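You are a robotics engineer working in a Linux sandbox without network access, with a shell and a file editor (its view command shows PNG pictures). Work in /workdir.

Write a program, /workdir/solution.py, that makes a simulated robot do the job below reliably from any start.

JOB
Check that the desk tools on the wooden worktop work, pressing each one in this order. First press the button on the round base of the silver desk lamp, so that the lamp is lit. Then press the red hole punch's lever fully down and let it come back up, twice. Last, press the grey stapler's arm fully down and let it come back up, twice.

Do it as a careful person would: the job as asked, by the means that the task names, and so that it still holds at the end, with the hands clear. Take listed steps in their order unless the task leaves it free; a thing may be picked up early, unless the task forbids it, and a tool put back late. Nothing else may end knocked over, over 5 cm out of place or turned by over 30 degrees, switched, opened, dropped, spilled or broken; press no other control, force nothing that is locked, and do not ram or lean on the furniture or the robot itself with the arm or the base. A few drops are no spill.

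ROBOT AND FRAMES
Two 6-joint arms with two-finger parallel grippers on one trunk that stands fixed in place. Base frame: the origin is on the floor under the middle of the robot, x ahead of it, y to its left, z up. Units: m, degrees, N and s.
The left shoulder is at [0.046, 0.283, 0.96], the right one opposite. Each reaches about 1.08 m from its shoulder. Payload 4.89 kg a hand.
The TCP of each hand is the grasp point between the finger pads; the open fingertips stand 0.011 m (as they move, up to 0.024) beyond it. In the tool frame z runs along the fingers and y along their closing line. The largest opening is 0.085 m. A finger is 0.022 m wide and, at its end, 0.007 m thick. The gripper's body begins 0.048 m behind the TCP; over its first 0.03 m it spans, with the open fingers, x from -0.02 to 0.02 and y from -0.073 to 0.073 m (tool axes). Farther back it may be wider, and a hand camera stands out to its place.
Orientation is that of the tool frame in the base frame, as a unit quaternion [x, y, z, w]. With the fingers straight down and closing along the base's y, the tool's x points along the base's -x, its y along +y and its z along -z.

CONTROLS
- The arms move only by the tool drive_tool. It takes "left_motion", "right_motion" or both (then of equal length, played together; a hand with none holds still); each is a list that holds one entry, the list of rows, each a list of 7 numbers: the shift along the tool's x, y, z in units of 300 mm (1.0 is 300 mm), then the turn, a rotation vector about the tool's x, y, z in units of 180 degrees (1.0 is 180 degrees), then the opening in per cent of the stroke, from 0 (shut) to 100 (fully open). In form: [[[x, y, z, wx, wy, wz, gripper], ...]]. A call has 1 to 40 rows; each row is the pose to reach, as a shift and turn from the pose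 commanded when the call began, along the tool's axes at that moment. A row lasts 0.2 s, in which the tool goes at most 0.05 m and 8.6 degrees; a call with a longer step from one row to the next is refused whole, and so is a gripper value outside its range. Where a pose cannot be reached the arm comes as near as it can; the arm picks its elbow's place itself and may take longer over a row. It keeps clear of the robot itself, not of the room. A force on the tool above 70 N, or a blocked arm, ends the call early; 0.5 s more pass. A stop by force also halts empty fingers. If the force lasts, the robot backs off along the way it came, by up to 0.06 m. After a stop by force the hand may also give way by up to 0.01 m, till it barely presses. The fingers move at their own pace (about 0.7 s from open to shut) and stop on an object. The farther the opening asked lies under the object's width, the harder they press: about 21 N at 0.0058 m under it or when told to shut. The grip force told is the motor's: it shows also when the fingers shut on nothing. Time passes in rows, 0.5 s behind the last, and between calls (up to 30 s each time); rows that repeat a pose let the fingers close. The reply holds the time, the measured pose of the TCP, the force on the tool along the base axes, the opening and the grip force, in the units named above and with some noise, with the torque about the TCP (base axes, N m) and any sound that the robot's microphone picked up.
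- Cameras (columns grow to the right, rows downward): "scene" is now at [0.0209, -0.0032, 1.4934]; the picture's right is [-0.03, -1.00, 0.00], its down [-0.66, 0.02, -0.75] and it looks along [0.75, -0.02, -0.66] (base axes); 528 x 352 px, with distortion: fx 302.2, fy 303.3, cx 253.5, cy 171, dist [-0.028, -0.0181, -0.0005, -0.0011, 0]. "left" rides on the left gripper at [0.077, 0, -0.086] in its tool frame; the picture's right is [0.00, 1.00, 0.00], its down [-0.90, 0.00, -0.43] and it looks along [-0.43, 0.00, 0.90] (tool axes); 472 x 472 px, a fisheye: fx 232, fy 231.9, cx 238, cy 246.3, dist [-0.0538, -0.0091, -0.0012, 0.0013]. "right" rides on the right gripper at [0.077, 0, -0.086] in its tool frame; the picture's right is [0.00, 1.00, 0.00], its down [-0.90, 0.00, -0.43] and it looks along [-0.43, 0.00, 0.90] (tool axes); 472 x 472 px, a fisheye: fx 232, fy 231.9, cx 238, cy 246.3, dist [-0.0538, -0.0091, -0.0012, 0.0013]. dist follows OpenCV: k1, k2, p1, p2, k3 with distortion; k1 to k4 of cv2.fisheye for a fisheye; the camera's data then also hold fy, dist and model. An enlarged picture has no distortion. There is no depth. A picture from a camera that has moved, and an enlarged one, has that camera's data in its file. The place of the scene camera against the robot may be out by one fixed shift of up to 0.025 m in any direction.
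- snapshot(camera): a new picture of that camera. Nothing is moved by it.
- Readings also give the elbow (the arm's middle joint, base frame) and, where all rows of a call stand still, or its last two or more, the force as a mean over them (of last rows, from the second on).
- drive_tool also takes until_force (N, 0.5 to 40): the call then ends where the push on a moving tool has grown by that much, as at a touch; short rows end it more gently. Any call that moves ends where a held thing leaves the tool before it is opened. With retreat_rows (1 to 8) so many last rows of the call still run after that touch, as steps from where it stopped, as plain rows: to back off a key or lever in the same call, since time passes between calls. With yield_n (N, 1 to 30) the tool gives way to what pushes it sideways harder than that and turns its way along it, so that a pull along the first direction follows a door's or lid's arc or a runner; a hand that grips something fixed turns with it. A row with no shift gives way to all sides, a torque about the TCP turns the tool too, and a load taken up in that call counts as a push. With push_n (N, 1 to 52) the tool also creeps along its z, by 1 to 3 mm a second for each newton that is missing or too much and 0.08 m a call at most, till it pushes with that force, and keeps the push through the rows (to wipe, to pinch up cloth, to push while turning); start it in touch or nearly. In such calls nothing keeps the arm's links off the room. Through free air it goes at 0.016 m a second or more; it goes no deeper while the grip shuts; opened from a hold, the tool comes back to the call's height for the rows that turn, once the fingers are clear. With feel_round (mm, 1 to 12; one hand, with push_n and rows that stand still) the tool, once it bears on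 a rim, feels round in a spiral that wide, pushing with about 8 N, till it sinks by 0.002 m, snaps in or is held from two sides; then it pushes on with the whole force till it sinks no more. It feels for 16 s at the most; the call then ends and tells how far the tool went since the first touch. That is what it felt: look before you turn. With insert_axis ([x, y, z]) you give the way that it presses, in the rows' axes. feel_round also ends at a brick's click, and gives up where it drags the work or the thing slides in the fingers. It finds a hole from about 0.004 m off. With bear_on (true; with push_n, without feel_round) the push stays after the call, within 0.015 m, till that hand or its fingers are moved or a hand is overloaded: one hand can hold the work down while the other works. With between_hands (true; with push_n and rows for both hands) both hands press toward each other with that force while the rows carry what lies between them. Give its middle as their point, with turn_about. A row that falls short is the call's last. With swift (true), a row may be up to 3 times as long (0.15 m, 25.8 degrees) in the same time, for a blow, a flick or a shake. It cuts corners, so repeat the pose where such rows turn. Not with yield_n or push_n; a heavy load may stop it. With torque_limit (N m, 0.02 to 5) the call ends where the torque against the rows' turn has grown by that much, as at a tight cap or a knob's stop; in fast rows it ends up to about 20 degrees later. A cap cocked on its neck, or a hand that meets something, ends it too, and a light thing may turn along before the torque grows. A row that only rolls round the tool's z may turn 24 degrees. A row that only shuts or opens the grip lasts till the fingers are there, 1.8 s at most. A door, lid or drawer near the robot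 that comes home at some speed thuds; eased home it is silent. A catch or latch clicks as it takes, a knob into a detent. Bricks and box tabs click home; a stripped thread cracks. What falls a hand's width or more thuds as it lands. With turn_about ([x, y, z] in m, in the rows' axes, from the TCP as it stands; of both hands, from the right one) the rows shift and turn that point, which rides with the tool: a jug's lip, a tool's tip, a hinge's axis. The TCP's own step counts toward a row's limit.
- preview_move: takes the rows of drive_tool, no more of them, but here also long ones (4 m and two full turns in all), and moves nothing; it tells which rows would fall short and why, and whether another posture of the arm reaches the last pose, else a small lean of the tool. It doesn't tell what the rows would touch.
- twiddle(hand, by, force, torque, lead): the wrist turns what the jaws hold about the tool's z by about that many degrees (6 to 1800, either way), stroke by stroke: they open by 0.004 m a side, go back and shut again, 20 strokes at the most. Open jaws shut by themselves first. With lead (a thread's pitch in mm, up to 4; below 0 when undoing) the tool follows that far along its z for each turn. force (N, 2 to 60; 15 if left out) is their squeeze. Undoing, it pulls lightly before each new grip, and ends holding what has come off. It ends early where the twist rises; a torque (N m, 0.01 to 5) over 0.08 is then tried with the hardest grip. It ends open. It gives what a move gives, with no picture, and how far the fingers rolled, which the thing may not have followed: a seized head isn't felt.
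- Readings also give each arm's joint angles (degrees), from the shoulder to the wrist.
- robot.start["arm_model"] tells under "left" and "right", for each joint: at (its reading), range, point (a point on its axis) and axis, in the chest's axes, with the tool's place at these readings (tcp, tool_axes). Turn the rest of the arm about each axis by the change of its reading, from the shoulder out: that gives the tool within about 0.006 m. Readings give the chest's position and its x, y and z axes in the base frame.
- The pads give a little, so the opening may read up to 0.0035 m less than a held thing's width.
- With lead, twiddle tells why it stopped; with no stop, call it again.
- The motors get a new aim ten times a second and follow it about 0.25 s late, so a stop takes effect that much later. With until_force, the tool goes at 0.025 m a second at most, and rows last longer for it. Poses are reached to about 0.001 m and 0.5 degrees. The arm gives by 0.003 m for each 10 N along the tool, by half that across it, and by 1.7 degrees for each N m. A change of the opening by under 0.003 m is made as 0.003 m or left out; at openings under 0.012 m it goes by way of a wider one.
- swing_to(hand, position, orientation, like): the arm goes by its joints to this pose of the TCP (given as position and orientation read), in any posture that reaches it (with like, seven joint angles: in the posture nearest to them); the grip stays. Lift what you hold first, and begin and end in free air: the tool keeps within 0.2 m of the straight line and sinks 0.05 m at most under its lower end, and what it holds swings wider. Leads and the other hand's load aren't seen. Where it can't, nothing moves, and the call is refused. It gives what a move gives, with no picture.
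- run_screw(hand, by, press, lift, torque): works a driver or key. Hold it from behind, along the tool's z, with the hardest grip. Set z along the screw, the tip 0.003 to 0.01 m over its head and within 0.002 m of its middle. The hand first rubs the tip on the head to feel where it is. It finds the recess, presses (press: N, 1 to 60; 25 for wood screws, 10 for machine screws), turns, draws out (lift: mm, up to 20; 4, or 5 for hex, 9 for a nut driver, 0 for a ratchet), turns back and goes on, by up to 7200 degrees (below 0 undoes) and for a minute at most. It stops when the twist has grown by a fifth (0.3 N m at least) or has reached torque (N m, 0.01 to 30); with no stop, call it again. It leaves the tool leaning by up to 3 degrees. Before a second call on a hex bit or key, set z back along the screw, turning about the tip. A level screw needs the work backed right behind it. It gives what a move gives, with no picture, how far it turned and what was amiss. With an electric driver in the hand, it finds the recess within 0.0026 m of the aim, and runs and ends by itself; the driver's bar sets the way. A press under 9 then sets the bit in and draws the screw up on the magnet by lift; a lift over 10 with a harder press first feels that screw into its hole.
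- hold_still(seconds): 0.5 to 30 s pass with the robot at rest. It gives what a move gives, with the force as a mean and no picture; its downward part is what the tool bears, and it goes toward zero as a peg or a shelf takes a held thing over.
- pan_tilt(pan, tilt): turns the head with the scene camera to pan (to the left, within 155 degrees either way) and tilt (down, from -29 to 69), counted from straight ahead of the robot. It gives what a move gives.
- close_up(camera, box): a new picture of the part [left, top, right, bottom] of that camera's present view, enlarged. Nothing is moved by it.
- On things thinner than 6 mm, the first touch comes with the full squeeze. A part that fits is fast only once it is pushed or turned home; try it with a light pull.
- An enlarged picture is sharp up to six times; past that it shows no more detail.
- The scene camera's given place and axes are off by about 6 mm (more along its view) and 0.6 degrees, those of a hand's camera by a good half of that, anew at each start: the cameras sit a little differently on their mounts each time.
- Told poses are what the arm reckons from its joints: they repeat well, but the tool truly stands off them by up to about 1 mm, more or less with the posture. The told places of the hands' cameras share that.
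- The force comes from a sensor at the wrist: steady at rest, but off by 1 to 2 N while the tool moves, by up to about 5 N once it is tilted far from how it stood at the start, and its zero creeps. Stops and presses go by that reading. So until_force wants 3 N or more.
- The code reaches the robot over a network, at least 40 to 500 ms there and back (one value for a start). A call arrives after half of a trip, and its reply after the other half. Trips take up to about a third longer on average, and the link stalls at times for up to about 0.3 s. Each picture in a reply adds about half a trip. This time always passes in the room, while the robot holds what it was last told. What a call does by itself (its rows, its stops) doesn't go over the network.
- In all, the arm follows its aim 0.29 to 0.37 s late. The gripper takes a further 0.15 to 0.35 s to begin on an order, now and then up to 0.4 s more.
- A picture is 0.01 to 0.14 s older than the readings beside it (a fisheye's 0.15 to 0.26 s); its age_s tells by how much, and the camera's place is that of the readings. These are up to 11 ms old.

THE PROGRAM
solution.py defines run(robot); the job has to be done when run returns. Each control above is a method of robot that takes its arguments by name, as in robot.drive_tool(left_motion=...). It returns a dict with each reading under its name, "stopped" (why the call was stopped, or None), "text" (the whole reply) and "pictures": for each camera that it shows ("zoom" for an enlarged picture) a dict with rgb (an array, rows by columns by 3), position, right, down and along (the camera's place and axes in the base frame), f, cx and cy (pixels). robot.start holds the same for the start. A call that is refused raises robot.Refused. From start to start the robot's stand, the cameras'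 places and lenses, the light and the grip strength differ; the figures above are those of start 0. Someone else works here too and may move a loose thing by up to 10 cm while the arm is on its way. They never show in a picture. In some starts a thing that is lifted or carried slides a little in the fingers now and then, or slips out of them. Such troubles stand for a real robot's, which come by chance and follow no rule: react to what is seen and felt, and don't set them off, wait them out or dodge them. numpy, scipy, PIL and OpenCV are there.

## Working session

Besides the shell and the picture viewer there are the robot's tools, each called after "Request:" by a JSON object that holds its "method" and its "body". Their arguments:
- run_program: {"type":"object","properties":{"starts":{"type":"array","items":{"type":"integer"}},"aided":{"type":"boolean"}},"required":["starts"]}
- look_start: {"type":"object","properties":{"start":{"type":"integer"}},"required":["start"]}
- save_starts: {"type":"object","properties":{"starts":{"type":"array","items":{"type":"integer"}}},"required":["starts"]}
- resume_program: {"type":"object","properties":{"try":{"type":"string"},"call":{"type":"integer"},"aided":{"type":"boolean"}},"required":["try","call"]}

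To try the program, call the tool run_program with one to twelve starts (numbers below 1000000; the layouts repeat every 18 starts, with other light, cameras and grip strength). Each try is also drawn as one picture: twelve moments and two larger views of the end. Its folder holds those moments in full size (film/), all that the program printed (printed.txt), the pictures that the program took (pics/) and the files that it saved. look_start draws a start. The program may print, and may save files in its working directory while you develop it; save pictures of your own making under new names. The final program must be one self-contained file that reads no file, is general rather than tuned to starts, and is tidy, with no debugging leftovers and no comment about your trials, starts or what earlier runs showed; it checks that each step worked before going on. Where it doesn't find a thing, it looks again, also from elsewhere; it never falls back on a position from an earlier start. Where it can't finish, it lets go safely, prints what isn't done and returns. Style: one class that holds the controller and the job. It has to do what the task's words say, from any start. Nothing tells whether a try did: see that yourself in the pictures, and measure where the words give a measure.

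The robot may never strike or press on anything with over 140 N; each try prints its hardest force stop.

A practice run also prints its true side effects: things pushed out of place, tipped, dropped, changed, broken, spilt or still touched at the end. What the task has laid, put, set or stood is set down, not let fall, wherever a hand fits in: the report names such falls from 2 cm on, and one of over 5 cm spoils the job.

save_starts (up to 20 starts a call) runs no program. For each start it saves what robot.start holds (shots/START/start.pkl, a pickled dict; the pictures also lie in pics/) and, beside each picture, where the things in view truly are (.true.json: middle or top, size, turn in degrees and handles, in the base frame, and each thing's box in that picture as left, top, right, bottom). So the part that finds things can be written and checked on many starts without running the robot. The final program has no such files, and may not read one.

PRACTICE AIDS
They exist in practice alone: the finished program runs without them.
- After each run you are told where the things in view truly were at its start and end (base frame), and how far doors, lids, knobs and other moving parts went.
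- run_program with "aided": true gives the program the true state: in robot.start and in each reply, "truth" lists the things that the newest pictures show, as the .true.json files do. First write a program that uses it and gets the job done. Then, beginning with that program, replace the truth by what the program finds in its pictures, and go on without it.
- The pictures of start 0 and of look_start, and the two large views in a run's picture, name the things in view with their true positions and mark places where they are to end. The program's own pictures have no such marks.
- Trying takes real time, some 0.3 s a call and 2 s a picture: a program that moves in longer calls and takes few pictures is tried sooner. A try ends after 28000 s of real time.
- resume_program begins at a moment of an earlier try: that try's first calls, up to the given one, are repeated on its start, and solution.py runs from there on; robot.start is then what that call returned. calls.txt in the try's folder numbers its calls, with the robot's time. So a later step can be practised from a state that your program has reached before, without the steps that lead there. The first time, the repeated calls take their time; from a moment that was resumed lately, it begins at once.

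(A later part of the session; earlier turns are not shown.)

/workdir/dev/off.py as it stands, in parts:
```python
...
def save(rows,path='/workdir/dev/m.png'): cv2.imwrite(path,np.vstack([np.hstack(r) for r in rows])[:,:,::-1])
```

Request:
{"method": "run_program", "body": {"starts": [1000,1001,1002,1003,1004,1005]}}

```text
start 1000: the program ran to its end; ended at 161 s after 110 calls; force stops 0; side effects: none; picture: runs/013_start1000/film.png
truly, at the start (base frame, m): desk lamp switch middle [0.547, -0.147, 0.892], slid to -0.0 (shut 0.0, open 0.002); hole punch lever middle [0.432, 0.078, 0.928], turned to -0.0 degrees (shut 0.0, open 16.0); stapler arm middle [0.522, 0.171, 0.911], turned to -0.0 degrees (shut 0.0, open 9.0); stapler middle [0.523, 0.17, 0.886], turned 135.0 degrees; desk lamp middle [0.529, -0.063, 1.098], turned -135.0 degrees; hole punch middle [0.424, 0.071, 0.889], turned 135.0 degrees; top right small parts cabinet drawer middle [0.818, 0.036, 1.118], slid to 0.0 (shut 0.0, open 0.125); second right small parts cabinet drawer middle [0.818, 0.036, 1.045], slid to 0.0 (shut 0.0, open 0.125); desk lamp plug middle [0.787, -0.094, 1.022], turned -135.0 degrees; top third small parts cabinet drawer middle [0.887, 0.105, 1.118], slid to 0.0 (shut 0.0, open 0.125); third right small parts cabinet drawer middle [0.818, 0.036, 0.972], slid to 0.0 (shut 0.0, open 0.125); desk lamp cord middle [0.698, -0.016, 0.889]; second third small parts cabinet drawer middle [0.887, 0.105, 1.045], slid to 0.0 (shut 0.0, open 0.125); third third small parts cabinet drawer middle [0.887, 0.105, 0.972], slid to 0.0 (shut 0.0, open 0.125); bottom right small parts cabinet drawer middle [0.818, 0.036, 0.899], slid to 0.0 (shut 0.0, open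 0.125); top second small parts cabinet drawer middle [0.956, 0.174, 1.118], slid to 0.0 (shut 0.0, open 0.125)
truly, at the end (base frame, m): desk lamp switch middle [0.547, -0.147, 0.892], slid to -0.0 (shut 0.0, open 0.002); hole punch lever middle [0.432, 0.078, 0.928], turned to -0.0 degrees (shut 0.0, open 16.0); stapler arm middle [0.523, 0.17, 0.911], turned to -0.0 degrees (shut 0.0, open 9.0); stapler middle [0.524, 0.169, 0.886], turned 135.0 degrees; desk lamp middle [0.529, -0.063, 1.098], turned -135.0 degrees; hole punch middle [0.425, 0.071, 0.889], turned 135.0 degrees; desk lamp plug middle [0.787, -0.094, 1.022], turned -135.0 degrees; desk lamp cord middle [0.698, -0.016, 0.889]
truly, parts that move: desk lamp switch slides from 0 (shut) to 2 (open) mm: -0 at the start, -0 to 2 on the way, -0 at the end; hole punch lever turns from 0 (shut) to 16 (open) degrees: -0 at the start, -0 to 16 on the way, -0 at the end; stapler arm turns from 0 (shut) to 9 (open) degrees: -0 at the start, -0 to 9 on the way, -0 at the end; top right small parts cabinet drawer slides from 0 (shut) to 125 (open) mm: 0 at the start, 0 to 0 on the way, 0 at the end; second right small parts cabinet drawer slides from 0 (shut) to 125 (open) mm: 0 at the start, 0 to 0 on the way, 0 at the end; top third small parts cabinet drawer slides from 0 (shut) to 125 (open) mm: 0 at the start, 0 to 0 on the way, 0 at the end; third right small parts cabinet drawer slides from 0 (shut) to 125 (open) mm: 0 at the start, 0 to 0 on the way, 0 at the end; second third small parts cabinet drawer slides from 0 (shut) to 125 (open) mm: 0 at the start, 0 to 0 on the way, 0 at the end
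desk lamp: a click, glow under the shade from 1.00 to 1.38
hole punch: down by 19.1 mm with 21 N, followed the finger up with 3.6 N
hole punch: down by 19.0 mm with 21 N, followed the finger up with 3.9 N
stapler: down by 17.1 mm with 48 N, followed the finger up with 11.4 N
stapler: down by 17.1 mm with 48 N, followed the finger up with 11.4 N
Done: lamp lit, hole punch and stapler pressed twice.

start 1001: the program ran to its end; ended at 179 s after 109 calls; force stops 0; side effects: none; picture: runs/013_start1001/film.png
truly, at the start (base frame, m): desk lamp switch middle [0.547, -0.217, 0.892], slid to -0.0 (shut 0.0, open 0.002); hole punch lever middle [0.432, 0.007, 0.928], turned to -0.0 degrees (shut 0.0, open 16.0); stapler arm middle [0.522, 0.1, 0.911], turned to -0.0 degrees (shut 0.0, open 9.0); desk lamp middle [0.529, -0.133, 1.098], turned -135.0 degrees; stapler middle [0.523, 0.099, 0.886], turned 135.0 degrees; desk lamp plug middle [0.787, -0.164, 1.022], turned -135.0 degrees; hole punch middle [0.424, 0.0, 0.889], turned 135.0 degrees; desk lamp cord middle [0.698, -0.087, 0.889]; top right small parts cabinet drawer middle [0.818, -0.034, 1.118], slid to 0.0 (shut 0.0, open 0.125); second right small parts cabinet drawer middle [0.818, -0.034, 1.045], slid to 0.0 (shut 0.0, open 0.125); third right small parts cabinet drawer middle [0.818, -0.034, 0.972], slid to 0.0 (shut 0.0, open 0.125)
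truly, at the end (base frame, m): desk lamp switch middle [0.547, -0.217, 0.892], slid to -0.0 (shut 0.0, open 0.002); hole punch lever middle [0.432, 0.008, 0.928], turned to -0.0 degrees (shut 0.0, open 16.0); stapler arm middle [0.523, 0.1, 0.911], turned to -0.0 degrees (shut 0.0, open 9.0); desk lamp middle [0.529, -0.133, 1.098], turned -135.0 degrees; stapler middle [0.524, 0.099, 0.886], turned 135.0 degrees; hole punch middle [0.425, 0.0, 0.889], turned 135.0 degrees; desk lamp plug middle [0.787, -0.164, 1.022], turned -135.0 degrees; desk lamp cord middle [0.698, -0.087, 0.889]
truly, parts that move: desk lamp switch slides from 0 (shut) to 2 (open) mm: -0 at the start, -0 to 2 on the way, -0 at the end; hole punch lever turns from 0 (shut) to 16 (open) degrees: -0 at the start, -0 to 16 on the way, -0 at the end; stapler arm turns from 0 (shut) to 9 (open) degrees: -0 at the start, -0 to 9 on the way, -0 at the end; top right small parts cabinet drawer slides from 0 (shut) to 125 (open) mm: 0 at the start, 0 to 0 on the way, 0 at the end; second right small parts cabinet drawer slides from 0 (shut) to 125 (open) mm: 0 at the start, 0 to 0 on the way, 0 at the end; third right small parts cabinet drawer slides from 0 (shut) to 125 (open) mm: 0 at the start, 0 to 0 on the way, 0 at the end; bottom right small parts cabinet drawer slides from 0 (shut) to 125 (open) mm: 0 at the start, 0 to 0 on the way, 0 at the end; third third small parts cabinet drawer slides from 0 (shut) to 125 (open) mm: 0 at the start, 0 to 0 on the way, 0 at the end
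desk lamp: a click, glow under the shade from 1.05 to 1.41
hole punch: down by 19.6 mm with 27 N, followed the finger up with 6.0 N
hole punch: down by 19.5 mm with 27 N, followed the finger up with 5.0 N
stapler: down by 17.6 mm with 32 N, followed the finger up with 6.0 N
stapler: down by 17.7 mm with 32 N, followed the finger up with 7.0 N
Done: lamp lit, hole punch and stapler pressed twice.

start 1002: the program ran to its end; ended at 160 s after 108 calls; force stops 0; side effects: none; picture: runs/013_start1002/film.png
truly, at the start (base frame, m): desk lamp switch middle [0.583, -0.182, 0.892], slid to -0.0 (shut 0.0, open 0.002); hole punch lever middle [0.467, 0.043, 0.928], turned to -0.0 degrees (shut 0.0, open 16.0); stapler arm middle [0.558, 0.135, 0.911], turned to -0.0 degrees (shut 0.0, open 9.0); desk lamp middle [0.565, -0.098, 1.098], turned -135.0 degrees; desk lamp plug middle [0.822, -0.129, 1.022], turned -135.0 degrees; stapler middle [0.559, 0.134, 0.886], turned 135.0 degrees; hole punch middle [0.46, 0.035, 0.889], turned 135.0 degrees; desk lamp cord middle [0.733, -0.051, 0.889]; top right small parts cabinet drawer middle [0.854, 0.001, 1.118], slid to 0.0 (shut 0.0, open 0.125); second right small parts cabinet drawer middle [0.854, 0.001, 1.045], slid to 0.0 (shut 0.0, open 0.125); third right small parts cabinet drawer middle [0.854, 0.001, 0.972], slid to 0.0 (shut 0.0, open 0.125)
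truly, at the end (base frame, m): desk lamp switch middle [0.583, -0.182, 0.892], slid to -0.0 (shut 0.0, open 0.002); hole punch lever middle [0.467, 0.043, 0.928], turned to -0.0 degrees (shut 0.0, open 16.0); stapler arm middle [0.558, 0.135, 0.911], turned to -0.0 degrees (shut 0.0, open 9.0); desk lamp middle [0.565, -0.098, 1.098], turned -135.0 degrees; stapler middle [0.559, 0.134, 0.886], turned 135.0 degrees; hole punch middle [0.46, 0.035, 0.889], turned 135.0 degrees
truly, parts that move: desk lamp switch slides from 0 (shut) to 2 (open) mm: -0 at the start, -0 to 2 on the way, -0 at the end; hole punch lever turns from 0 (shut) to 16 (open) degrees: -0 at the start, -0 to 16 on the way, -0 at the end; stapler arm turns from 0 (shut) to 9 (open) degrees: -0 at the start, -0 to 9 on the way, -0 at the end; top right small parts cabinet drawer slides from 0 (shut) to 125 (open) mm: 0 at the start, 0 to 0 on the way, 0 at the end; second right small parts cabinet drawer slides from 0 (shut) to 125 (open) mm: 0 at the start, 0 to 0 on the way, 0 at the end; third right small parts cabinet drawer slides from 0 (shut) to 125 (open) mm: 0 at the start, 0 to 0 on the way, 0 at the end; bottom right small parts cabinet drawer slides from 0 (shut) to 125 (open) mm: 0 at the start, 0 to 0 on the way, 0 at the end; third third small parts cabinet drawer slides from 0 (shut) to 125 (open) mm: 0 at the start, 0 to 0 on the way, 0 at the end
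desk lamp: a click, glow under the shade from 1.10 to 1.46
hole punch: down by 19.4 mm with 27 N, followed the finger up with 4.9 N
hole punch: down by 19.5 mm with 27 N, followed the finger up with 5.1 N
stapler: down by 16.9 mm with 34 N, followed the finger up with 8.1 N
stapler: down by 16.9 mm with 34 N, followed the finger up with 7.1 N
Done: lamp lit, hole punch and stapler pressed twice.

start 1003: the program ran to its end; ended at 164 s after 110 calls; force stops 0; side effects: none; picture: runs/013_start1003/film.png
truly, at the start (base frame, m): desk lamp switch middle [0.547, -0.147, 0.892], slid to -0.0 (shut 0.0, open 0.002); hole punch lever middle [0.432, 0.078, 0.928], turned to -0.0 degrees (shut 0.0, open 16.0); stapler arm middle [0.522, 0.171, 0.911], turned to -0.0 degrees (shut 0.0, open 9.0); desk lamp middle [0.529, -0.063, 1.098], turned -135.0 degrees; stapler middle [0.523, 0.17, 0.886], turned 135.0 degrees; hole punch middle [0.424, 0.071, 0.889], turned 135.0 degrees; desk lamp plug middle [0.787, -0.094, 1.022], turned -135.0 degrees; desk lamp cord middle [0.698, -0.016, 0.889]; top right small parts cabinet drawer middle [0.818, 0.036, 1.118], slid to 0.0 (shut 0.0, open 0.125); second right small parts cabinet drawer middle [0.818, 0.036, 1.045], slid to 0.0 (shut 0.0, open 0.125); top third small parts cabinet drawer middle [0.887, 0.105, 1.118], slid to 0.0 (shut 0.0, open 0.125); third right small parts cabinet drawer middle [0.818, 0.036, 0.972], slid to 0.0 (shut 0.0, open 0.125)
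truly, at the end (base frame, m): desk lamp switch middle [0.547, -0.147, 0.892], slid to -0.0 (shut 0.0, open 0.002); hole punch lever middle [0.432, 0.078, 0.928], turned to -0.0 degrees (shut 0.0, open 16.0); stapler arm middle [0.523, 0.17, 0.911], turned to -0.0 degrees (shut 0.0, open 9.0); stapler middle [0.524, 0.169, 0.886], turned 135.0 degrees; desk lamp middle [0.529, -0.063, 1.098], turned -135.0 degrees; hole punch middle [0.425, 0.071, 0.889], turned 135.0 degrees
truly, parts that move: desk lamp switch slides from 0 (shut) to 2 (open) mm: -0 at the start, -0 to 2 on the way, -0 at the end; hole punch lever turns from 0 (shut) to 16 (open) degrees: -0 at the start, -0 to 16 on the way, -0 at the end; stapler arm turns from 0 (shut) to 9 (open) degrees: -0 at the start, -0 to 9 on the way, -0 at the end; top right small parts cabinet drawer slides from 0 (shut) to 125 (open) mm: 0 at the start, 0 to 0 on the way, 0 at the end; second right small parts cabinet drawer slides from 0 (shut) to 125 (open) mm: 0 at the start, 0 to 0 on the way, 0 at the end; top third small parts cabinet drawer slides from 0 (shut) to 125 (open) mm: 0 at the start, 0 to 0 on the way, 0 at the end; third right small parts cabinet drawer slides from 0 (shut) to 125 (open) mm: 0 at the start, 0 to 0 on the way, 0 at the end; bottom right small parts cabinet drawer slides from 0 (shut) to 125 (open) mm: 0 at the start, 0 to 0 on the way, 0 at the end
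desk lamp: a click, glow under the shade from 1.09 to 1.44
hole punch: down by 19.4 mm with 28 N, followed the finger up with 5.2 N
hole punch: down by 19.6 mm with 29 N, followed the finger up with 5.5 N
stapler: down by 17.4 mm with 42 N, followed the finger up with 9.8 N
stapler: down by 17.0 mm with 43 N, followed the finger up with 9.4 N
Done: lamp lit, hole punch and stapler pressed twice.

start 1004: the program ran to its end; ended at 174 s after 112 calls; force stops 0; side effects: none; picture: runs/013_start1004/film.png
truly, at the start (base frame, m): desk lamp switch middle [0.547, -0.217, 0.892], slid to -0.0 (shut 0.0, open 0.002); hole punch lever middle [0.432, 0.007, 0.928], turned to -0.0 degrees (shut 0.0, open 16.0); stapler arm middle [0.522, 0.1, 0.911], turned to -0.0 degrees (shut 0.0, open 9.0); desk lamp middle [0.529, -0.133, 1.098], turned -135.0 degrees; stapler middle [0.523, 0.099, 0.886], turned 135.0 degrees; wing nut middle [0.861, 0.049, 1.11], turned -126.0 degrees; top right small parts cabinet drawer middle [0.818, -0.034, 1.118], slid to 0.0 (shut 0.0, open 0.125); hole punch middle [0.424, 0.0, 0.889], turned 135.0 degrees; desk lamp plug middle [0.787, -0.164, 1.022], turned -135.0 degrees; second right small parts cabinet drawer middle [0.818, -0.034, 1.045], slid to 0.0 (shut 0.0, open 0.125); top third small parts cabinet drawer middle [0.887, 0.034, 1.118], slid to 0.0 (shut 0.0, open 0.125); second third small parts cabinet drawer middle [0.887, 0.034, 1.045], slid to 0.0 (shut 0.0, open 0.125); third right small parts cabinet drawer middle [0.818, -0.034, 0.972], slid to 0.0 (shut 0.0, open 0.125); desk lamp cord middle [0.698, -0.087, 0.889]; aa battery middle [0.93, 0.117, 1.035], turned -126.0 degrees; third third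 small parts cabinet drawer middle [0.887, 0.034, 0.972], slid to 0.0 (shut 0.0, open 0.125)
truly, at the end (base frame, m): desk lamp switch middle [0.547, -0.217, 0.892], slid to -0.0 (shut 0.0, open 0.002); hole punch lever middle [0.432, 0.007, 0.928], turned to -0.0 degrees (shut 0.0, open 16.0); stapler arm middle [0.523, 0.099, 0.911], turned to -0.0 degrees (shut 0.0, open 9.0); desk lamp middle [0.529, -0.133, 1.098], turned -135.0 degrees; stapler middle [0.524, 0.098, 0.886], turned 135.0 degrees; hole punch middle [0.425, 0.0, 0.889], turned 135.0 degrees; desk lamp cord middle [0.698, -0.087, 0.889]
truly, parts that move: desk lamp switch slides from 0 (shut) to 2 (open) mm: -0 at the start, -0 to 2 on the way, -0 at the end; hole punch lever turns from 0 (shut) to 16 (open) degrees: -0 at the start, -0 to 16 on the way, -0 at the end; stapler arm turns from 0 (shut) to 9 (open) degrees: -0 at the start, -0 to 9 on the way, -0 at the end; top right small parts cabinet drawer slides from 0 (shut) to 125 (open) mm: 0 at the start, 0 to 0 on the way, 0 at the end; second right small parts cabinet drawer slides from 0 (shut) to 125 (open) mm: 0 at the start, 0 to 0 on the way, 0 at the end; top third small parts cabinet drawer slides from 0 (shut) to 125 (open) mm: 0 at the start, 0 to 0 on the way, 0 at the end; second third small parts cabinet drawer slides from 0 (shut) to 125 (open) mm: 0 at the start, 0 to 0 on the way, 0 at the end; third right small parts cabinet drawer slides from 0 (shut) to 125 (open) mm: 0 at the start, 0 to 0 on the way, 0 at the end
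desk lamp: a click, glow under the shade from 1.06 to 1.39
hole punch: down by 19.5 mm with 34 N, followed the finger up with 7.3 N
hole punch: down by 19.5 mm with 33 N, followed the finger up with 6.8 N
stapler: down by 17.3 mm with 40 N, followed the finger up with 9.6 N
stapler: down by 17.5 mm with 41 N, followed the finger up with 10.0 N
Done: lamp lit, hole punch and stapler pressed twice.

start 1005: the program ran to its end; ended at 194 s after 112 calls; force stops 0; side effects: none; picture: runs/013_start1005/film.png
truly, at the start (base frame, m): desk lamp switch middle [0.547, -0.217, 0.892], slid to -0.0 (shut 0.0, open 0.002); hole punch lever middle [0.432, 0.007, 0.928], turned to -0.0 degrees (shut 0.0, open 16.0); stapler arm middle [0.522, 0.1, 0.911], turned to -0.0 degrees (shut 0.0, open 9.0); desk lamp middle [0.529, -0.133, 1.098], turned -135.0 degrees; stapler middle [0.523, 0.099, 0.886], turned 135.0 degrees; hole punch middle [0.424, 0.0, 0.889], turned 135.0 degrees; top right small parts cabinet drawer middle [0.818, -0.034, 1.118], slid to 0.0 (shut 0.0, open 0.125); second right small parts cabinet drawer middle [0.818, -0.034, 1.045], slid to 0.0 (shut 0.0, open 0.125); top third small parts cabinet drawer middle [0.887, 0.034, 1.118], slid to 0.0 (shut 0.0, open 0.125); second third small parts cabinet drawer middle [0.887, 0.034, 1.045], slid to 0.0 (shut 0.0, open 0.125); third right small parts cabinet drawer middle [0.818, -0.034, 0.972], slid to 0.0 (shut 0.0, open 0.125); desk lamp cord middle [0.698, -0.087, 0.889]; top second small parts cabinet drawer middle [0.956, 0.103, 1.118], slid to 0.0 (shut 0.0, open 0.125); third third small parts cabinet drawer middle [0.887, 0.034, 0.972], slid to 0.0 (shut 0.0, open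 0.125)
truly, at the end (base frame, m): desk lamp switch middle [0.547, -0.217, 0.892], slid to -0.0 (shut 0.0, open 0.002); hole punch lever middle [0.432, 0.007, 0.928], turned to -0.0 degrees (shut 0.0, open 16.0); stapler arm middle [0.523, 0.099, 0.911], turned to -0.0 degrees (shut 0.0, open 9.0); desk lamp middle [0.529, -0.133, 1.098], turned -135.0 degrees; stapler middle [0.524, 0.098, 0.886], turned 135.0 degrees; hole punch middle [0.425, 0.0, 0.889], turned 135.0 degrees; desk lamp cord middle [0.698, -0.087, 0.889]; desk lamp plug middle [0.787, -0.164, 1.022], turned -135.0 degrees
truly, parts that move: desk lamp switch slides from 0 (shut) to 2 (open) mm: -0 at the start, -0 to 2 on the way, -0 at the end; hole punch lever turns from 0 (shut) to 16 (open) degrees: -0 at the start, -0 to 16 on the way, -0 at the end; stapler arm turns from 0 (shut) to 9 (open) degrees: -0 at the start, -0 to 9 on the way, -0 at the end; top right small parts cabinet drawer slides from 0 (shut) to 125 (open) mm: 0 at the start, 0 to 0 on the way, 0 at the end; second right small parts cabinet drawer slides from 0 (shut) to 125 (open) mm: 0 at the start, 0 to 0 on the way, 0 at the end; top third small parts cabinet drawer slides from 0 (shut) to 125 (open) mm: 0 at the start, 0 to 0 on the way, 0 at the end; second third small parts cabinet drawer slides from 0 (shut) to 125 (open) mm: 0 at the start, 0 to 0 on the way, 0 at the end; third right small parts cabinet drawer slides from 0 (shut) to 125 (open) mm: 0 at the start, 0 to 0 on the way, 0 at the end
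desk lamp: a click, glow under the shade from 1.05 to 1.46
hole punch: down by 19.1 mm with 35 N, followed the finger up with 6.8 N
hole punch: down by 19.4 mm with 35 N, followed the finger up with 7.5 N
stapler: down by 16.9 mm with 41 N, followed the finger up with 9.6 N
stapler: down by 17.0 mm with 41 N, followed the finger up with 10.0 N
Done: lamp lit, hole punch and stapler pressed twice.
```

View /workdir/runs/013_start1000/film.png

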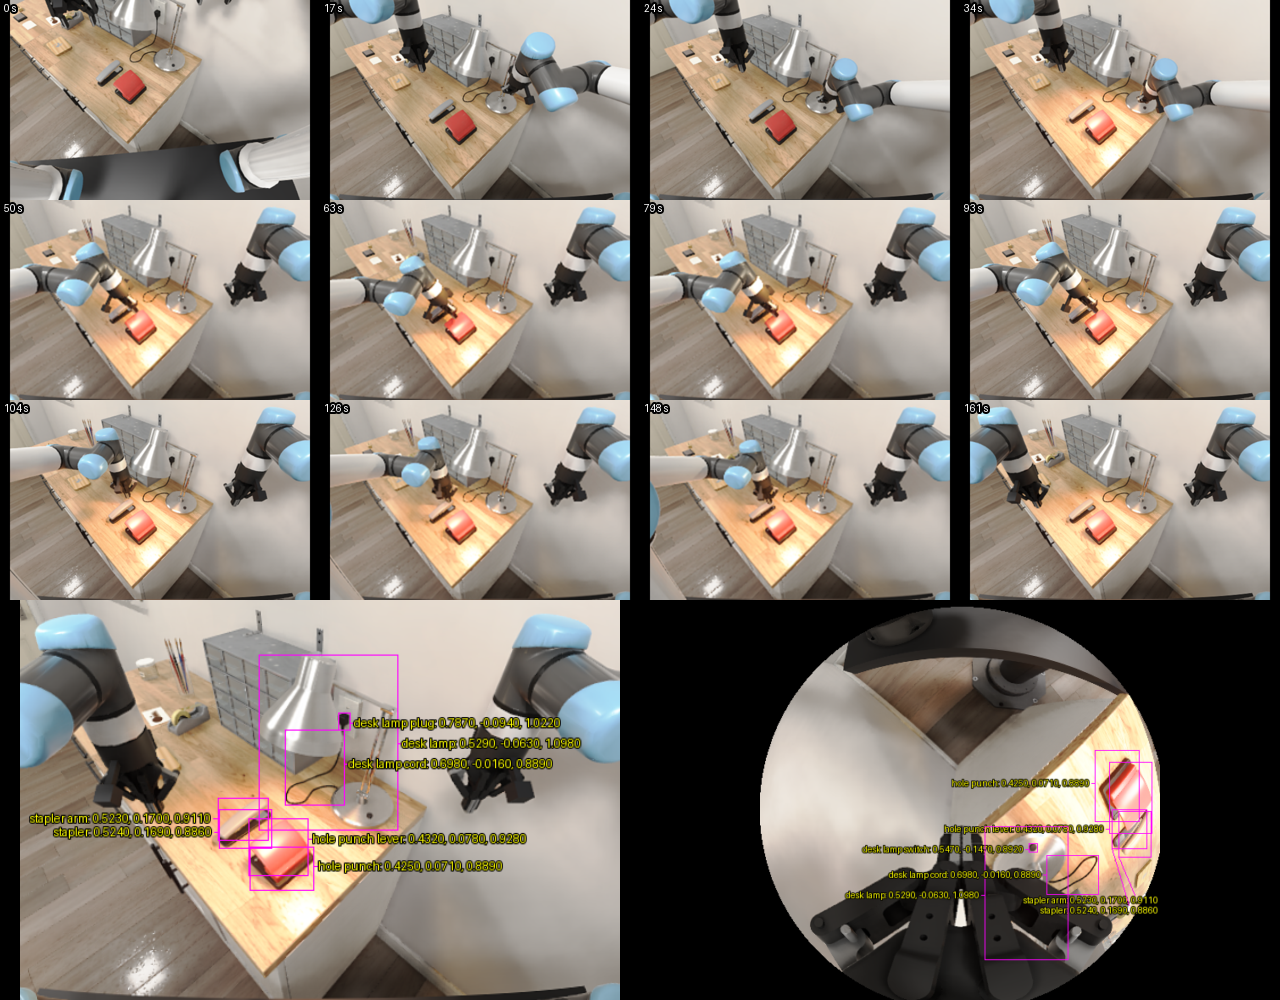

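Request:
{"method": "run_program", "body": {"starts": [1006,1007,1008,1009,1010,1011]}}

```text
start 1006: the program ran to its end; ended at 180 s after 110 calls; force stops 0; side effects: none; picture: runs/014_start1006/film.png
truly, at the start (base frame, m): desk lamp switch middle [0.547, -0.217, 0.892], slid to -0.0 (shut 0.0, open 0.002); hole punch lever middle [0.432, 0.007, 0.928], turned to -0.0 degrees (shut 0.0, open 16.0); stapler arm middle [0.522, 0.1, 0.911], turned to -0.0 degrees (shut 0.0, open 9.0); desk lamp middle [0.529, -0.133, 1.098], turned -135.0 degrees; stapler middle [0.523, 0.099, 0.886], turned 135.0 degrees; hole punch middle [0.424, 0.0, 0.889], turned 135.0 degrees; desk lamp plug middle [0.787, -0.164, 1.022], turned -135.0 degrees; top right small parts cabinet drawer middle [0.818, -0.034, 1.118], slid to 0.0 (shut 0.0, open 0.125); desk lamp cord middle [0.698, -0.087, 0.889]; second right small parts cabinet drawer middle [0.818, -0.034, 1.045], slid to 0.0 (shut 0.0, open 0.125); top third small parts cabinet drawer middle [0.887, 0.034, 1.118], slid to 0.0 (shut 0.0, open 0.125); second third small parts cabinet drawer middle [0.887, 0.034, 1.045], slid to 0.0 (shut 0.0, open 0.125); third right small parts cabinet drawer middle [0.818, -0.034, 0.972], slid to 0.0 (shut 0.0, open 0.125); wooden plaque middle [0.776, 0.412, 0.878], turned -140.0 degrees; third third small parts cabinet drawer middle [0.887, 0.034, 0.972], slid to 0.0 (shut 0.0, open 0.125); top second small parts cabinet drawer middle [0.956, 0.103, 1.118], slid to 0.0 (shut 0.0, open 0.125)
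truly, at the end (base frame, m): desk lamp switch middle [0.547, -0.217, 0.892], slid to -0.0 (shut 0.0, open 0.002); hole punch lever middle [0.432, 0.007, 0.928], turned to -0.0 degrees (shut 0.0, open 16.0); stapler arm middle [0.524, 0.099, 0.911], turned to -0.0 degrees (shut 0.0, open 9.0); desk lamp middle [0.529, -0.133, 1.098], turned -135.0 degrees; stapler middle [0.525, 0.098, 0.886], turned 135.0 degrees; hole punch middle [0.424, 0.0, 0.889], turned 135.0 degrees; desk lamp plug middle [0.787, -0.164, 1.022], turned -135.0 degrees; desk lamp cord middle [0.698, -0.087, 0.889]
truly, parts that move: desk lamp switch slides from 0 (shut) to 2 (open) mm: -0 at the start, -0 to 1.4 on the way, -0 at the end; hole punch lever turns from 0 (shut) to 16 (open) degrees: -0 at the start, -0 to 16 on the way, -0 at the end; stapler arm turns from 0 (shut) to 9 (open) degrees: -0 at the start, -0 to 9 on the way, -0 at the end; top right small parts cabinet drawer slides from 0 (shut) to 125 (open) mm: 0 at the start, 0 to 0 on the way, 0 at the end; second right small parts cabinet drawer slides from 0 (shut) to 125 (open) mm: 0 at the start, 0 to 0 on the way, 0 at the end; top third small parts cabinet drawer slides from 0 (shut) to 125 (open) mm: 0 at the start, 0 to 0 on the way, 0 at the end; second third small parts cabinet drawer slides from 0 (shut) to 125 (open) mm: 0 at the start, 0 to 0 on the way, 0 at the end; third right small parts cabinet drawer slides from 0 (shut) to 125 (open) mm: 0 at the start, 0 to 0 on the way, 0 at the end
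desk lamp: a click, glow under the shade from 1.04 to 1.48
hole punch: down by 18.7 mm with 20 N, followed the finger up with 4.4 N
hole punch: down by 19.6 mm with 20 N, followed the finger up with 3.6 N
stapler: down by 16.9 mm with 40 N, followed the finger up with 10.4 N
stapler: down by 17.4 mm with 52 N, followed the finger up with 10.1 N
Done: lamp lit, hole punch and stapler pressed twice.

start 1007: the program ran to its end; ended at 201 s after 104 calls; force stops 0; side effects: none; picture: runs/014_start1007/film.png
truly, at the start (base frame, m): desk lamp switch middle [0.547, -0.217, 0.892], slid to -0.0 (shut 0.0, open 0.002); hole punch lever middle [0.432, 0.007, 0.928], turned to -0.0 degrees (shut 0.0, open 16.0); stapler arm middle [0.522, 0.1, 0.911], turned to -0.0 degrees (shut 0.0, open 9.0); desk lamp middle [0.529, -0.133, 1.098], turned -135.0 degrees; stapler middle [0.523, 0.099, 0.886], turned 135.0 degrees; hole punch middle [0.424, 0.0, 0.889], turned 135.0 degrees; top right small parts cabinet drawer middle [0.818, -0.034, 1.118], slid to 0.0 (shut 0.0, open 0.125); desk lamp plug middle [0.787, -0.164, 1.022], turned -135.0 degrees; second right small parts cabinet drawer middle [0.818, -0.034, 1.045], slid to 0.0 (shut 0.0, open 0.125); top third small parts cabinet drawer middle [0.887, 0.034, 1.118], slid to 0.0 (shut 0.0, open 0.125); third right small parts cabinet drawer middle [0.818, -0.034, 0.972], slid to 0.0 (shut 0.0, open 0.125); desk lamp cord middle [0.698, -0.087, 0.889]; second third small parts cabinet drawer middle [0.887, 0.034, 1.045], slid to 0.0 (shut 0.0, open 0.125); third third small parts cabinet drawer middle [0.887, 0.034, 0.972], slid to 0.0 (shut 0.0, open 0.125); bottom right small parts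 cabinet drawer middle [0.818, -0.034, 0.899], slid to 0.0 (shut 0.0, open 0.125); second second small parts cabinet drawer middle [0.956, 0.103, 1.045], slid to 0.0 (shut 0.0, open 0.125)
truly, at the end (base frame, m): desk lamp switch middle [0.547, -0.217, 0.892], slid to -0.0 (shut 0.0, open 0.002); hole punch lever middle [0.432, 0.007, 0.928], turned to -0.0 degrees (shut 0.0, open 16.0); stapler arm middle [0.523, 0.1, 0.911], turned to -0.0 degrees (shut 0.0, open 9.0); desk lamp middle [0.529, -0.133, 1.098], turned -135.0 degrees; stapler middle [0.524, 0.099, 0.886], turned 135.0 degrees; hole punch middle [0.425, 0.0, 0.889], turned 135.0 degrees; desk lamp cord middle [0.698, -0.087, 0.889]
truly, parts that move: desk lamp switch slides from 0 (shut) to 2 (open) mm: -0 at the start, -0 to 2 on the way, -0 at the end; hole punch lever turns from 0 (shut) to 16 (open) degrees: -0 at the start, -0 to 16 on the way, -0 at the end; stapler arm turns from 0 (shut) to 9 (open) degrees: -0 at the start, -0 to 9 on the way, -0 at the end; top right small parts cabinet drawer slides from 0 (shut) to 125 (open) mm: 0 at the start, 0 to 0 on the way, 0 at the end; second right small parts cabinet drawer slides from 0 (shut) to 125 (open) mm: 0 at the start, 0 to 0 on the way, 0 at the end; top third small parts cabinet drawer slides from 0 (shut) to 125 (open) mm: 0 at the start, 0 to 0 on the way, 0 at the end; third right small parts cabinet drawer slides from 0 (shut) to 125 (open) mm: 0 at the start, 0 to 0 on the way, 0 at the end; second third small parts cabinet drawer slides from 0 (shut) to 125 (open) mm: 0 at the start, 0 to 0 on the way, 0 at the end
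desk lamp: a click, glow under the shade from 1.07 to 1.42
hole punch: down by 18.8 mm with 22 N, followed the finger up with 4.3 N
hole punch: down by 19.3 mm with 20 N, followed the finger up with 3.6 N
stapler: down by 15.3 mm with 31 N, followed the finger up with 7.3 N
stapler: down by 15.4 mm with 32 N, followed the finger up with 7.9 N
Done: lamp lit, hole punch and stapler pressed twice.

start 1008: the program ran to its end; ended at 186 s after 112 calls; force stops 0; side effects: none; picture: runs/014_start1008/film.png
truly, at the start (base frame, m): desk lamp switch middle [0.583, -0.182, 0.892], slid to -0.0 (shut 0.0, open 0.002); hole punch lever middle [0.467, 0.043, 0.928], turned to -0.0 degrees (shut 0.0, open 16.0); stapler arm middle [0.558, 0.135, 0.911], turned to -0.0 degrees (shut 0.0, open 9.0); desk lamp middle [0.565, -0.098, 1.098], turned -135.0 degrees; desk lamp plug middle [0.822, -0.129, 1.022], turned -135.0 degrees; stapler middle [0.559, 0.134, 0.886], turned 135.0 degrees; desk lamp cord middle [0.733, -0.051, 0.889]; hole punch middle [0.46, 0.035, 0.889], turned 135.0 degrees; top right small parts cabinet drawer middle [0.854, 0.001, 1.118], slid to 0.0 (shut 0.0, open 0.125); second right small parts cabinet drawer middle [0.854, 0.001, 1.045], slid to 0.0 (shut 0.0, open 0.125); third right small parts cabinet drawer middle [0.854, 0.001, 0.972], slid to 0.0 (shut 0.0, open 0.125); bottom right small parts cabinet drawer middle [0.854, 0.001, 0.899], slid to 0.0 (shut 0.0, open 0.125); second third small parts cabinet drawer middle [0.922, 0.07, 1.045], slid to 0.0 (shut 0.0, open 0.125)
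truly, at the end (base frame, m): desk lamp switch middle [0.583, -0.182, 0.892], slid to -0.0 (shut 0.0, open 0.002); hole punch lever middle [0.467, 0.043, 0.928], turned to -0.0 degrees (shut 0.0, open 16.0); stapler arm middle [0.559, 0.135, 0.911], turned to -0.0 degrees (shut 0.0, open 9.0); desk lamp middle [0.565, -0.098, 1.098], turned -135.0 degrees; stapler middle [0.56, 0.134, 0.886], turned 135.0 degrees; hole punch middle [0.46, 0.035, 0.889], turned 135.0 degrees; desk lamp plug middle [0.822, -0.129, 1.022], turned -135.0 degrees
truly, parts that move: desk lamp switch slides from 0 (shut) to 2 (open) mm: -0 at the start, -0 to 2 on the way, -0 at the end; hole punch lever turns from 0 (shut) to 16 (open) degrees: -0 at the start, -0 to 16 on the way, -0 at the end; stapler arm turns from 0 (shut) to 9 (open) degrees: -0 at the start, -0 to 9 on the way, -0 at the end; top right small parts cabinet drawer slides from 0 (shut) to 125 (open) mm: 0 at the start, 0 to 0 on the way, 0 at the end; second right small parts cabinet drawer slides from 0 (shut) to 125 (open) mm: 0 at the start, 0 to 0 on the way, 0 at the end; third right small parts cabinet drawer slides from 0 (shut) to 125 (open) mm: 0 at the start, 0 to 0 on the way, 0 at the end; bottom right small parts cabinet drawer slides from 0 (shut) to 125 (open) mm: 0 at the start, 0 to 0 on the way, 0 at the end; second third small parts cabinet drawer slides from 0 (shut) to 125 (open) mm: 0 at the start, 0 to 0 on the way, 0 at the end
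desk lamp: a click, glow under the shade from 1.08 to 1.45
hole punch: down by 19.4 mm with 27 N, followed the finger up with 5.7 N
hole punch: down by 19.6 mm with 28 N, followed the finger up with 4.9 N
stapler: down by 17.0 mm with 46 N, followed the finger up with 10.1 N
stapler: down by 17.0 mm with 48 N, followed the finger up with 10.4 N
Done: lamp lit, hole punch and stapler pressed twice.

start 1009: the program ran to its end; ended at 197 s after 110 calls; force stops 0; side effects: none; picture: runs/014_start1009/film.png
truly, at the start (base frame, m): desk lamp switch middle [0.547, -0.147, 0.892], slid to -0.0 (shut 0.0, open 0.002); hole punch lever middle [0.432, 0.078, 0.928], turned to -0.0 degrees (shut 0.0, open 16.0); stapler arm middle [0.522, 0.171, 0.911], turned to -0.0 degrees (shut 0.0, open 9.0); desk lamp middle [0.529, -0.063, 1.098], turned -135.0 degrees; stapler middle [0.523, 0.17, 0.886], turned 135.0 degrees; top right small parts cabinet drawer middle [0.818, 0.036, 1.118], slid to 0.0 (shut 0.0, open 0.125); second right small parts cabinet drawer middle [0.818, 0.036, 1.045], slid to 0.0 (shut 0.0, open 0.125); top third small parts cabinet drawer middle [0.887, 0.105, 1.118], slid to 0.0 (shut 0.0, open 0.125); second third small parts cabinet drawer middle [0.887, 0.105, 1.045], slid to 0.0 (shut 0.0, open 0.125); hole punch middle [0.424, 0.071, 0.889], turned 135.0 degrees; third right small parts cabinet drawer middle [0.818, 0.036, 0.972], slid to 0.0 (shut 0.0, open 0.125); third third small parts cabinet drawer middle [0.887, 0.105, 0.972], slid to 0.0 (shut 0.0, open 0.125); top second small parts cabinet drawer middle [0.956, 0.174, 1.118], slid to 0.0 (shut 0.0, open 0.125); desk lamp cord middle [0.698, -0.016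, 0.889]; desk lamp plug middle [0.787, -0.094, 1.022], turned -135.0 degrees; second second small parts cabinet drawer middle [0.956, 0.174, 1.045], slid to 0.0 (shut 0.0, open 0.125)
truly, at the end (base frame, m): desk lamp switch middle [0.547, -0.147, 0.892], slid to -0.0 (shut 0.0, open 0.002); hole punch lever middle [0.432, 0.079, 0.928], turned to -0.0 degrees (shut 0.0, open 16.0); stapler arm middle [0.523, 0.17, 0.911], turned to -0.0 degrees (shut 0.0, open 9.0); stapler middle [0.524, 0.169, 0.886], turned 135.0 degrees; desk lamp middle [0.529, -0.063, 1.098], turned -135.0 degrees; hole punch middle [0.425, 0.071, 0.889], turned 135.0 degrees
truly, parts that move: desk lamp switch slides from 0 (shut) to 2 (open) mm: -0 at the start, -0 to 2 on the way, -0 at the end; hole punch lever turns from 0 (shut) to 16 (open) degrees: -0 at the start, -0 to 16 on the way, -0 at the end; stapler arm turns from 0 (shut) to 9 (open) degrees: -0 at the start, -0 to 9 on the way, -0 at the end; top right small parts cabinet drawer slides from 0 (shut) to 125 (open) mm: 0 at the start, 0 to 0 on the way, 0 at the end; second right small parts cabinet drawer slides from 0 (shut) to 125 (open) mm: 0 at the start, 0 to 0 on the way, 0 at the end; top third small parts cabinet drawer slides from 0 (shut) to 125 (open) mm: 0 at the start, 0 to 0 on the way, 0 at the end; second third small parts cabinet drawer slides from 0 (shut) to 125 (open) mm: 0 at the start, 0 to 0 on the way, 0 at the end; third right small parts cabinet drawer slides from 0 (shut) to 125 (open) mm: 0 at the start, 0 to 0 on the way, 0 at the end
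desk lamp: a click, glow under the shade from 0.95 to 1.36
hole punch: down by 19.7 mm with 43 N, followed the finger up with 8.6 N
hole punch: down by 19.6 mm with 43 N, followed the finger up with 8.1 N
stapler: down by 17.1 mm with 28 N, followed the finger up with 7.7 N
stapler: down by 16.8 mm with 29 N, followed the finger up with 8.1 N
Done: lamp lit, hole punch and stapler pressed twice.

start 1010: the program ran to its end; ended at 163 s after 109 calls; force stops 0; side effects: none; picture: runs/014_start1010/film.png
truly, at the start (base frame, m): desk lamp switch middle [0.547, -0.217, 0.892], slid to -0.0 (shut 0.0, open 0.002); hole punch lever middle [0.432, 0.007, 0.928], turned to -0.0 degrees (shut 0.0, open 16.0); stapler arm middle [0.522, 0.1, 0.911], turned to -0.0 degrees (shut 0.0, open 9.0); desk lamp middle [0.529, -0.133, 1.098], turned -135.0 degrees; desk lamp plug middle [0.787, -0.164, 1.022], turned -135.0 degrees; stapler middle [0.523, 0.099, 0.886], turned 135.0 degrees; top right small parts cabinet drawer middle [0.818, -0.034, 1.118], slid to 0.0 (shut 0.0, open 0.125); hole punch middle [0.424, 0.0, 0.889], turned 135.0 degrees; second right small parts cabinet drawer middle [0.818, -0.034, 1.045], slid to 0.0 (shut 0.0, open 0.125); desk lamp cord middle [0.698, -0.087, 0.889]; top third small parts cabinet drawer middle [0.887, 0.034, 1.118], slid to 0.0 (shut 0.0, open 0.125); third right small parts cabinet drawer middle [0.818, -0.034, 0.972], slid to 0.0 (shut 0.0, open 0.125); second third small parts cabinet drawer middle [0.887, 0.034, 1.045], slid to 0.0 (shut 0.0, open 0.125); top second small parts cabinet drawer middle [0.956, 0.103, 1.118], slid to 0.0 (shut 0.0, open 0.125); third third small parts cabinet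 drawer middle [0.887, 0.034, 0.972], slid to 0.0 (shut 0.0, open 0.125); wooden plaque middle [0.776, 0.412, 0.878], turned -140.0 degrees
truly, at the end (base frame, m): desk lamp switch middle [0.547, -0.217, 0.892], slid to -0.0 (shut 0.0, open 0.002); hole punch lever middle [0.432, 0.007, 0.928], turned to -0.0 degrees (shut 0.0, open 16.0); stapler arm middle [0.523, 0.1, 0.911], turned to -0.0 degrees (shut 0.0, open 9.0); desk lamp middle [0.529, -0.133, 1.098], turned -135.0 degrees; stapler middle [0.524, 0.099, 0.886], turned 135.0 degrees; hole punch middle [0.425, 0.0, 0.889], turned 135.0 degrees; desk lamp plug middle [0.787, -0.164, 1.022], turned -135.0 degrees; desk lamp cord middle [0.698, -0.087, 0.889]
truly, parts that move: desk lamp switch slides from 0 (shut) to 2 (open) mm: -0 at the start, -0 to 2 on the way, -0 at the end; hole punch lever turns from 0 (shut) to 16 (open) degrees: -0 at the start, -0 to 16 on the way, -0 at the end; stapler arm turns from 0 (shut) to 9 (open) degrees: -0 at the start, -0 to 9 on the way, -0 at the end; top right small parts cabinet drawer slides from 0 (shut) to 125 (open) mm: 0 at the start, 0 to 0 on the way, 0 at the end; second right small parts cabinet drawer slides from 0 (shut) to 125 (open) mm: 0 at the start, 0 to 0 on the way, 0 at the end; top third small parts cabinet drawer slides from 0 (shut) to 125 (open) mm: 0 at the start, 0 to 0 on the way, 0 at the end; third right small parts cabinet drawer slides from 0 (shut) to 125 (open) mm: 0 at the start, 0 to 0 on the way, 0 at the end; second third small parts cabinet drawer slides from 0 (shut) to 125 (open) mm: 0 at the start, 0 to 0 on the way, 0 at the end
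desk lamp: a click, glow under the shade from 1.05 to 1.47
hole punch: down by 19.8 mm with 34 N, followed the finger up with 7.6 N
hole punch: down by 19.1 mm with 33 N, followed the finger up with 7.6 N
stapler: down by 16.9 mm with 27 N, followed the finger up with 6.3 N
stapler: down by 16.9 mm with 33 N, followed the finger up with 7.3 N
Done: lamp lit, hole punch and stapler pressed twice.

start 1011: the program ran to its end; ended at 222 s after 114 calls; force stops 0; side effects: none; picture: runs/014_start1011/film.png
truly, at the start (base frame, m): desk lamp switch middle [0.583, -0.182, 0.892], slid to -0.0 (shut 0.0, open 0.002); hole punch lever middle [0.467, 0.043, 0.928], turned to -0.0 degrees (shut 0.0, open 16.0); stapler arm middle [0.558, 0.135, 0.911], turned to -0.0 degrees (shut 0.0, open 9.0); desk lamp middle [0.565, -0.098, 1.098], turned -135.0 degrees; stapler middle [0.559, 0.134, 0.886], turned 135.0 degrees; wooden plaque middle [0.812, 0.447, 0.878], turned -140.0 degrees; wing nut middle [0.896, 0.085, 1.11], turned -126.0 degrees; hole punch middle [0.46, 0.035, 0.889], turned 135.0 degrees; top right small parts cabinet drawer middle [0.854, 0.001, 1.118], slid to 0.0 (shut 0.0, open 0.125); top third small parts cabinet drawer middle [0.922, 0.07, 1.118], slid to 0.0 (shut 0.0, open 0.125); second right small parts cabinet drawer middle [0.854, 0.001, 1.045], slid to 0.0 (shut 0.0, open 0.125); second third small parts cabinet drawer middle [0.922, 0.07, 1.045], slid to 0.0 (shut 0.0, open 0.125); desk lamp plug middle [0.822, -0.129, 1.022], turned -135.0 degrees; third right small parts cabinet drawer middle [0.854, 0.001, 0.972], slid to 0.0 (shut 0.0, open 0.125); third third small parts cabinet drawer middle [0.922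, 0.07, 0.972], slid to 0.0 (shut 0.0, open 0.125); top second small parts cabinet drawer middle [0.991, 0.138, 1.118], slid to 0.0 (shut 0.0, open 0.125)
truly, at the end (base frame, m): desk lamp switch middle [0.583, -0.182, 0.892], slid to -0.0 (shut 0.0, open 0.002); hole punch lever middle [0.468, 0.043, 0.928], turned to -0.0 degrees (shut 0.0, open 16.0); stapler arm middle [0.559, 0.134, 0.911], turned to -0.0 degrees (shut 0.0, open 9.0); stapler middle [0.56, 0.133, 0.886], turned 135.0 degrees; desk lamp middle [0.565, -0.098, 1.098], turned -135.0 degrees; hole punch middle [0.46, 0.036, 0.889], turned 135.0 degrees
truly, parts that move: desk lamp switch slides from 0 (shut) to 2 (open) mm: -0 at the start, -0 to 2 on the way, -0 at the end; hole punch lever turns from 0 (shut) to 16 (open) degrees: -0 at the start, -0 to 16 on the way, -0 at the end; stapler arm turns from 0 (shut) to 9 (open) degrees: -0 at the start, -0 to 9 on the way, -0 at the end; top right small parts cabinet drawer slides from 0 (shut) to 125 (open) mm: 0 at the start, 0 to 0 on the way, 0 at the end; top third small parts cabinet drawer slides from 0 (shut) to 125 (open) mm: 0 at the start, 0 to 0 on the way, 0 at the end; second right small parts cabinet drawer slides from 0 (shut) to 125 (open) mm: 0 at the start, 0 to 0 on the way, 0 at the end; second third small parts cabinet drawer slides from 0 (shut) to 125 (open) mm: 0 at the start, 0 to 0 on the way, 0 at the end; third right small parts cabinet drawer slides from 0 (shut) to 125 (open) mm: 0 at the start, 0 to 0 on the way, 0 at the end
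desk lamp: a click, glow under the shade from 1.08 to 1.42
hole punch: down by 19.4 mm with 35 N, followed the finger up with 6.5 N
hole punch: down by 19.2 mm with 35 N, followed the finger up with 5.5 N
stapler: down by 17.1 mm with 46 N, followed the finger up with 10.1 N
stapler: down by 17.0 mm with 47 N, followed the finger up with 10.3 N
Done: lamp lit, hole punch and stapler pressed twice.
```

```bash
cd /workdir; md5sum solution.py; ls runs/014_start1006 runs/014_start1006/film; cat runs/014_start1006/calls.txt | cut -c1-200 | sed -n 1,36p
python3 - <<'E'
import glob
from PIL import Image, ImageDraw
ds=sorted(glob.glob('/workdir/runs/01[34]_start10*'))
W,H=400,267
sheet=Image.new('RGB',(W*4,H*3))
for i,d in enumerate(ds):
    f=sorted(glob.glob(d+'/pics/*scene.png'))[-1]
    im=Image.open(f).convert('RGB').resize((W,H))
    ImageDraw.Draw(im).text((4,4),d[-4:]+' '+f.split('/')[-1],fill=(255,0,255))
    sheet.paste(im,((i%4)*W,(i//4)*H))
sheet.save('/workdir/dev/ends_final.png')
E
```

```text
16c549d816b3adf00cd8eba908b77421  solution.py
runs/014_start1006:
calls.txt
film
film.png
pics
printed.txt
solution.py

runs/014_start1006/film:
00_0s.png
01_22s.png
02_28s.png
03_41s.png
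04_51s.png
05_65s.png
06_88s.png
07_104s.png
08_118s.png
09_141s.png
10_164s.png
11_180s.png
1 1.2 s pan_tilt
2 4.1 s drive_tool
3 4.3 s snapshot
4 4.5 s snapshot
5 4.8 s snapshot
6 15.9 s snapshot
7 16.2 s close_up
8 21.7 s drive_tool
9 21.9 s snapshot
10 22.1 s snapshot
11 22.4 s close_up
12 28.0 s drive_tool
13 28.2 s snapshot
14 28.5 s snapshot
15 28.8 s close_up
16 30.2 s drive_tool
17 30.4 s snapshot
18 31.7 s hold_still
19 34.9 s drive_tool
20 37.0 s drive_tool
21 39.7 s drive_tool
22 40.9 s drive_tool
23 41.1 s snapshot
24 41.4 s snapshot
25 41.7 s snapshot
26 42.0 s close_up
27 47.4 s drive_tool
28 50.5 s drive_tool
29 50.6 s snapshot
30 50.9 s snapshot
31 51.2 s close_up
32 56.9 s drive_tool
33 57.0 s snapshot
34 57.3 s snapshot
35 57.6 s close_up
36 59.1 s drive_tool
```

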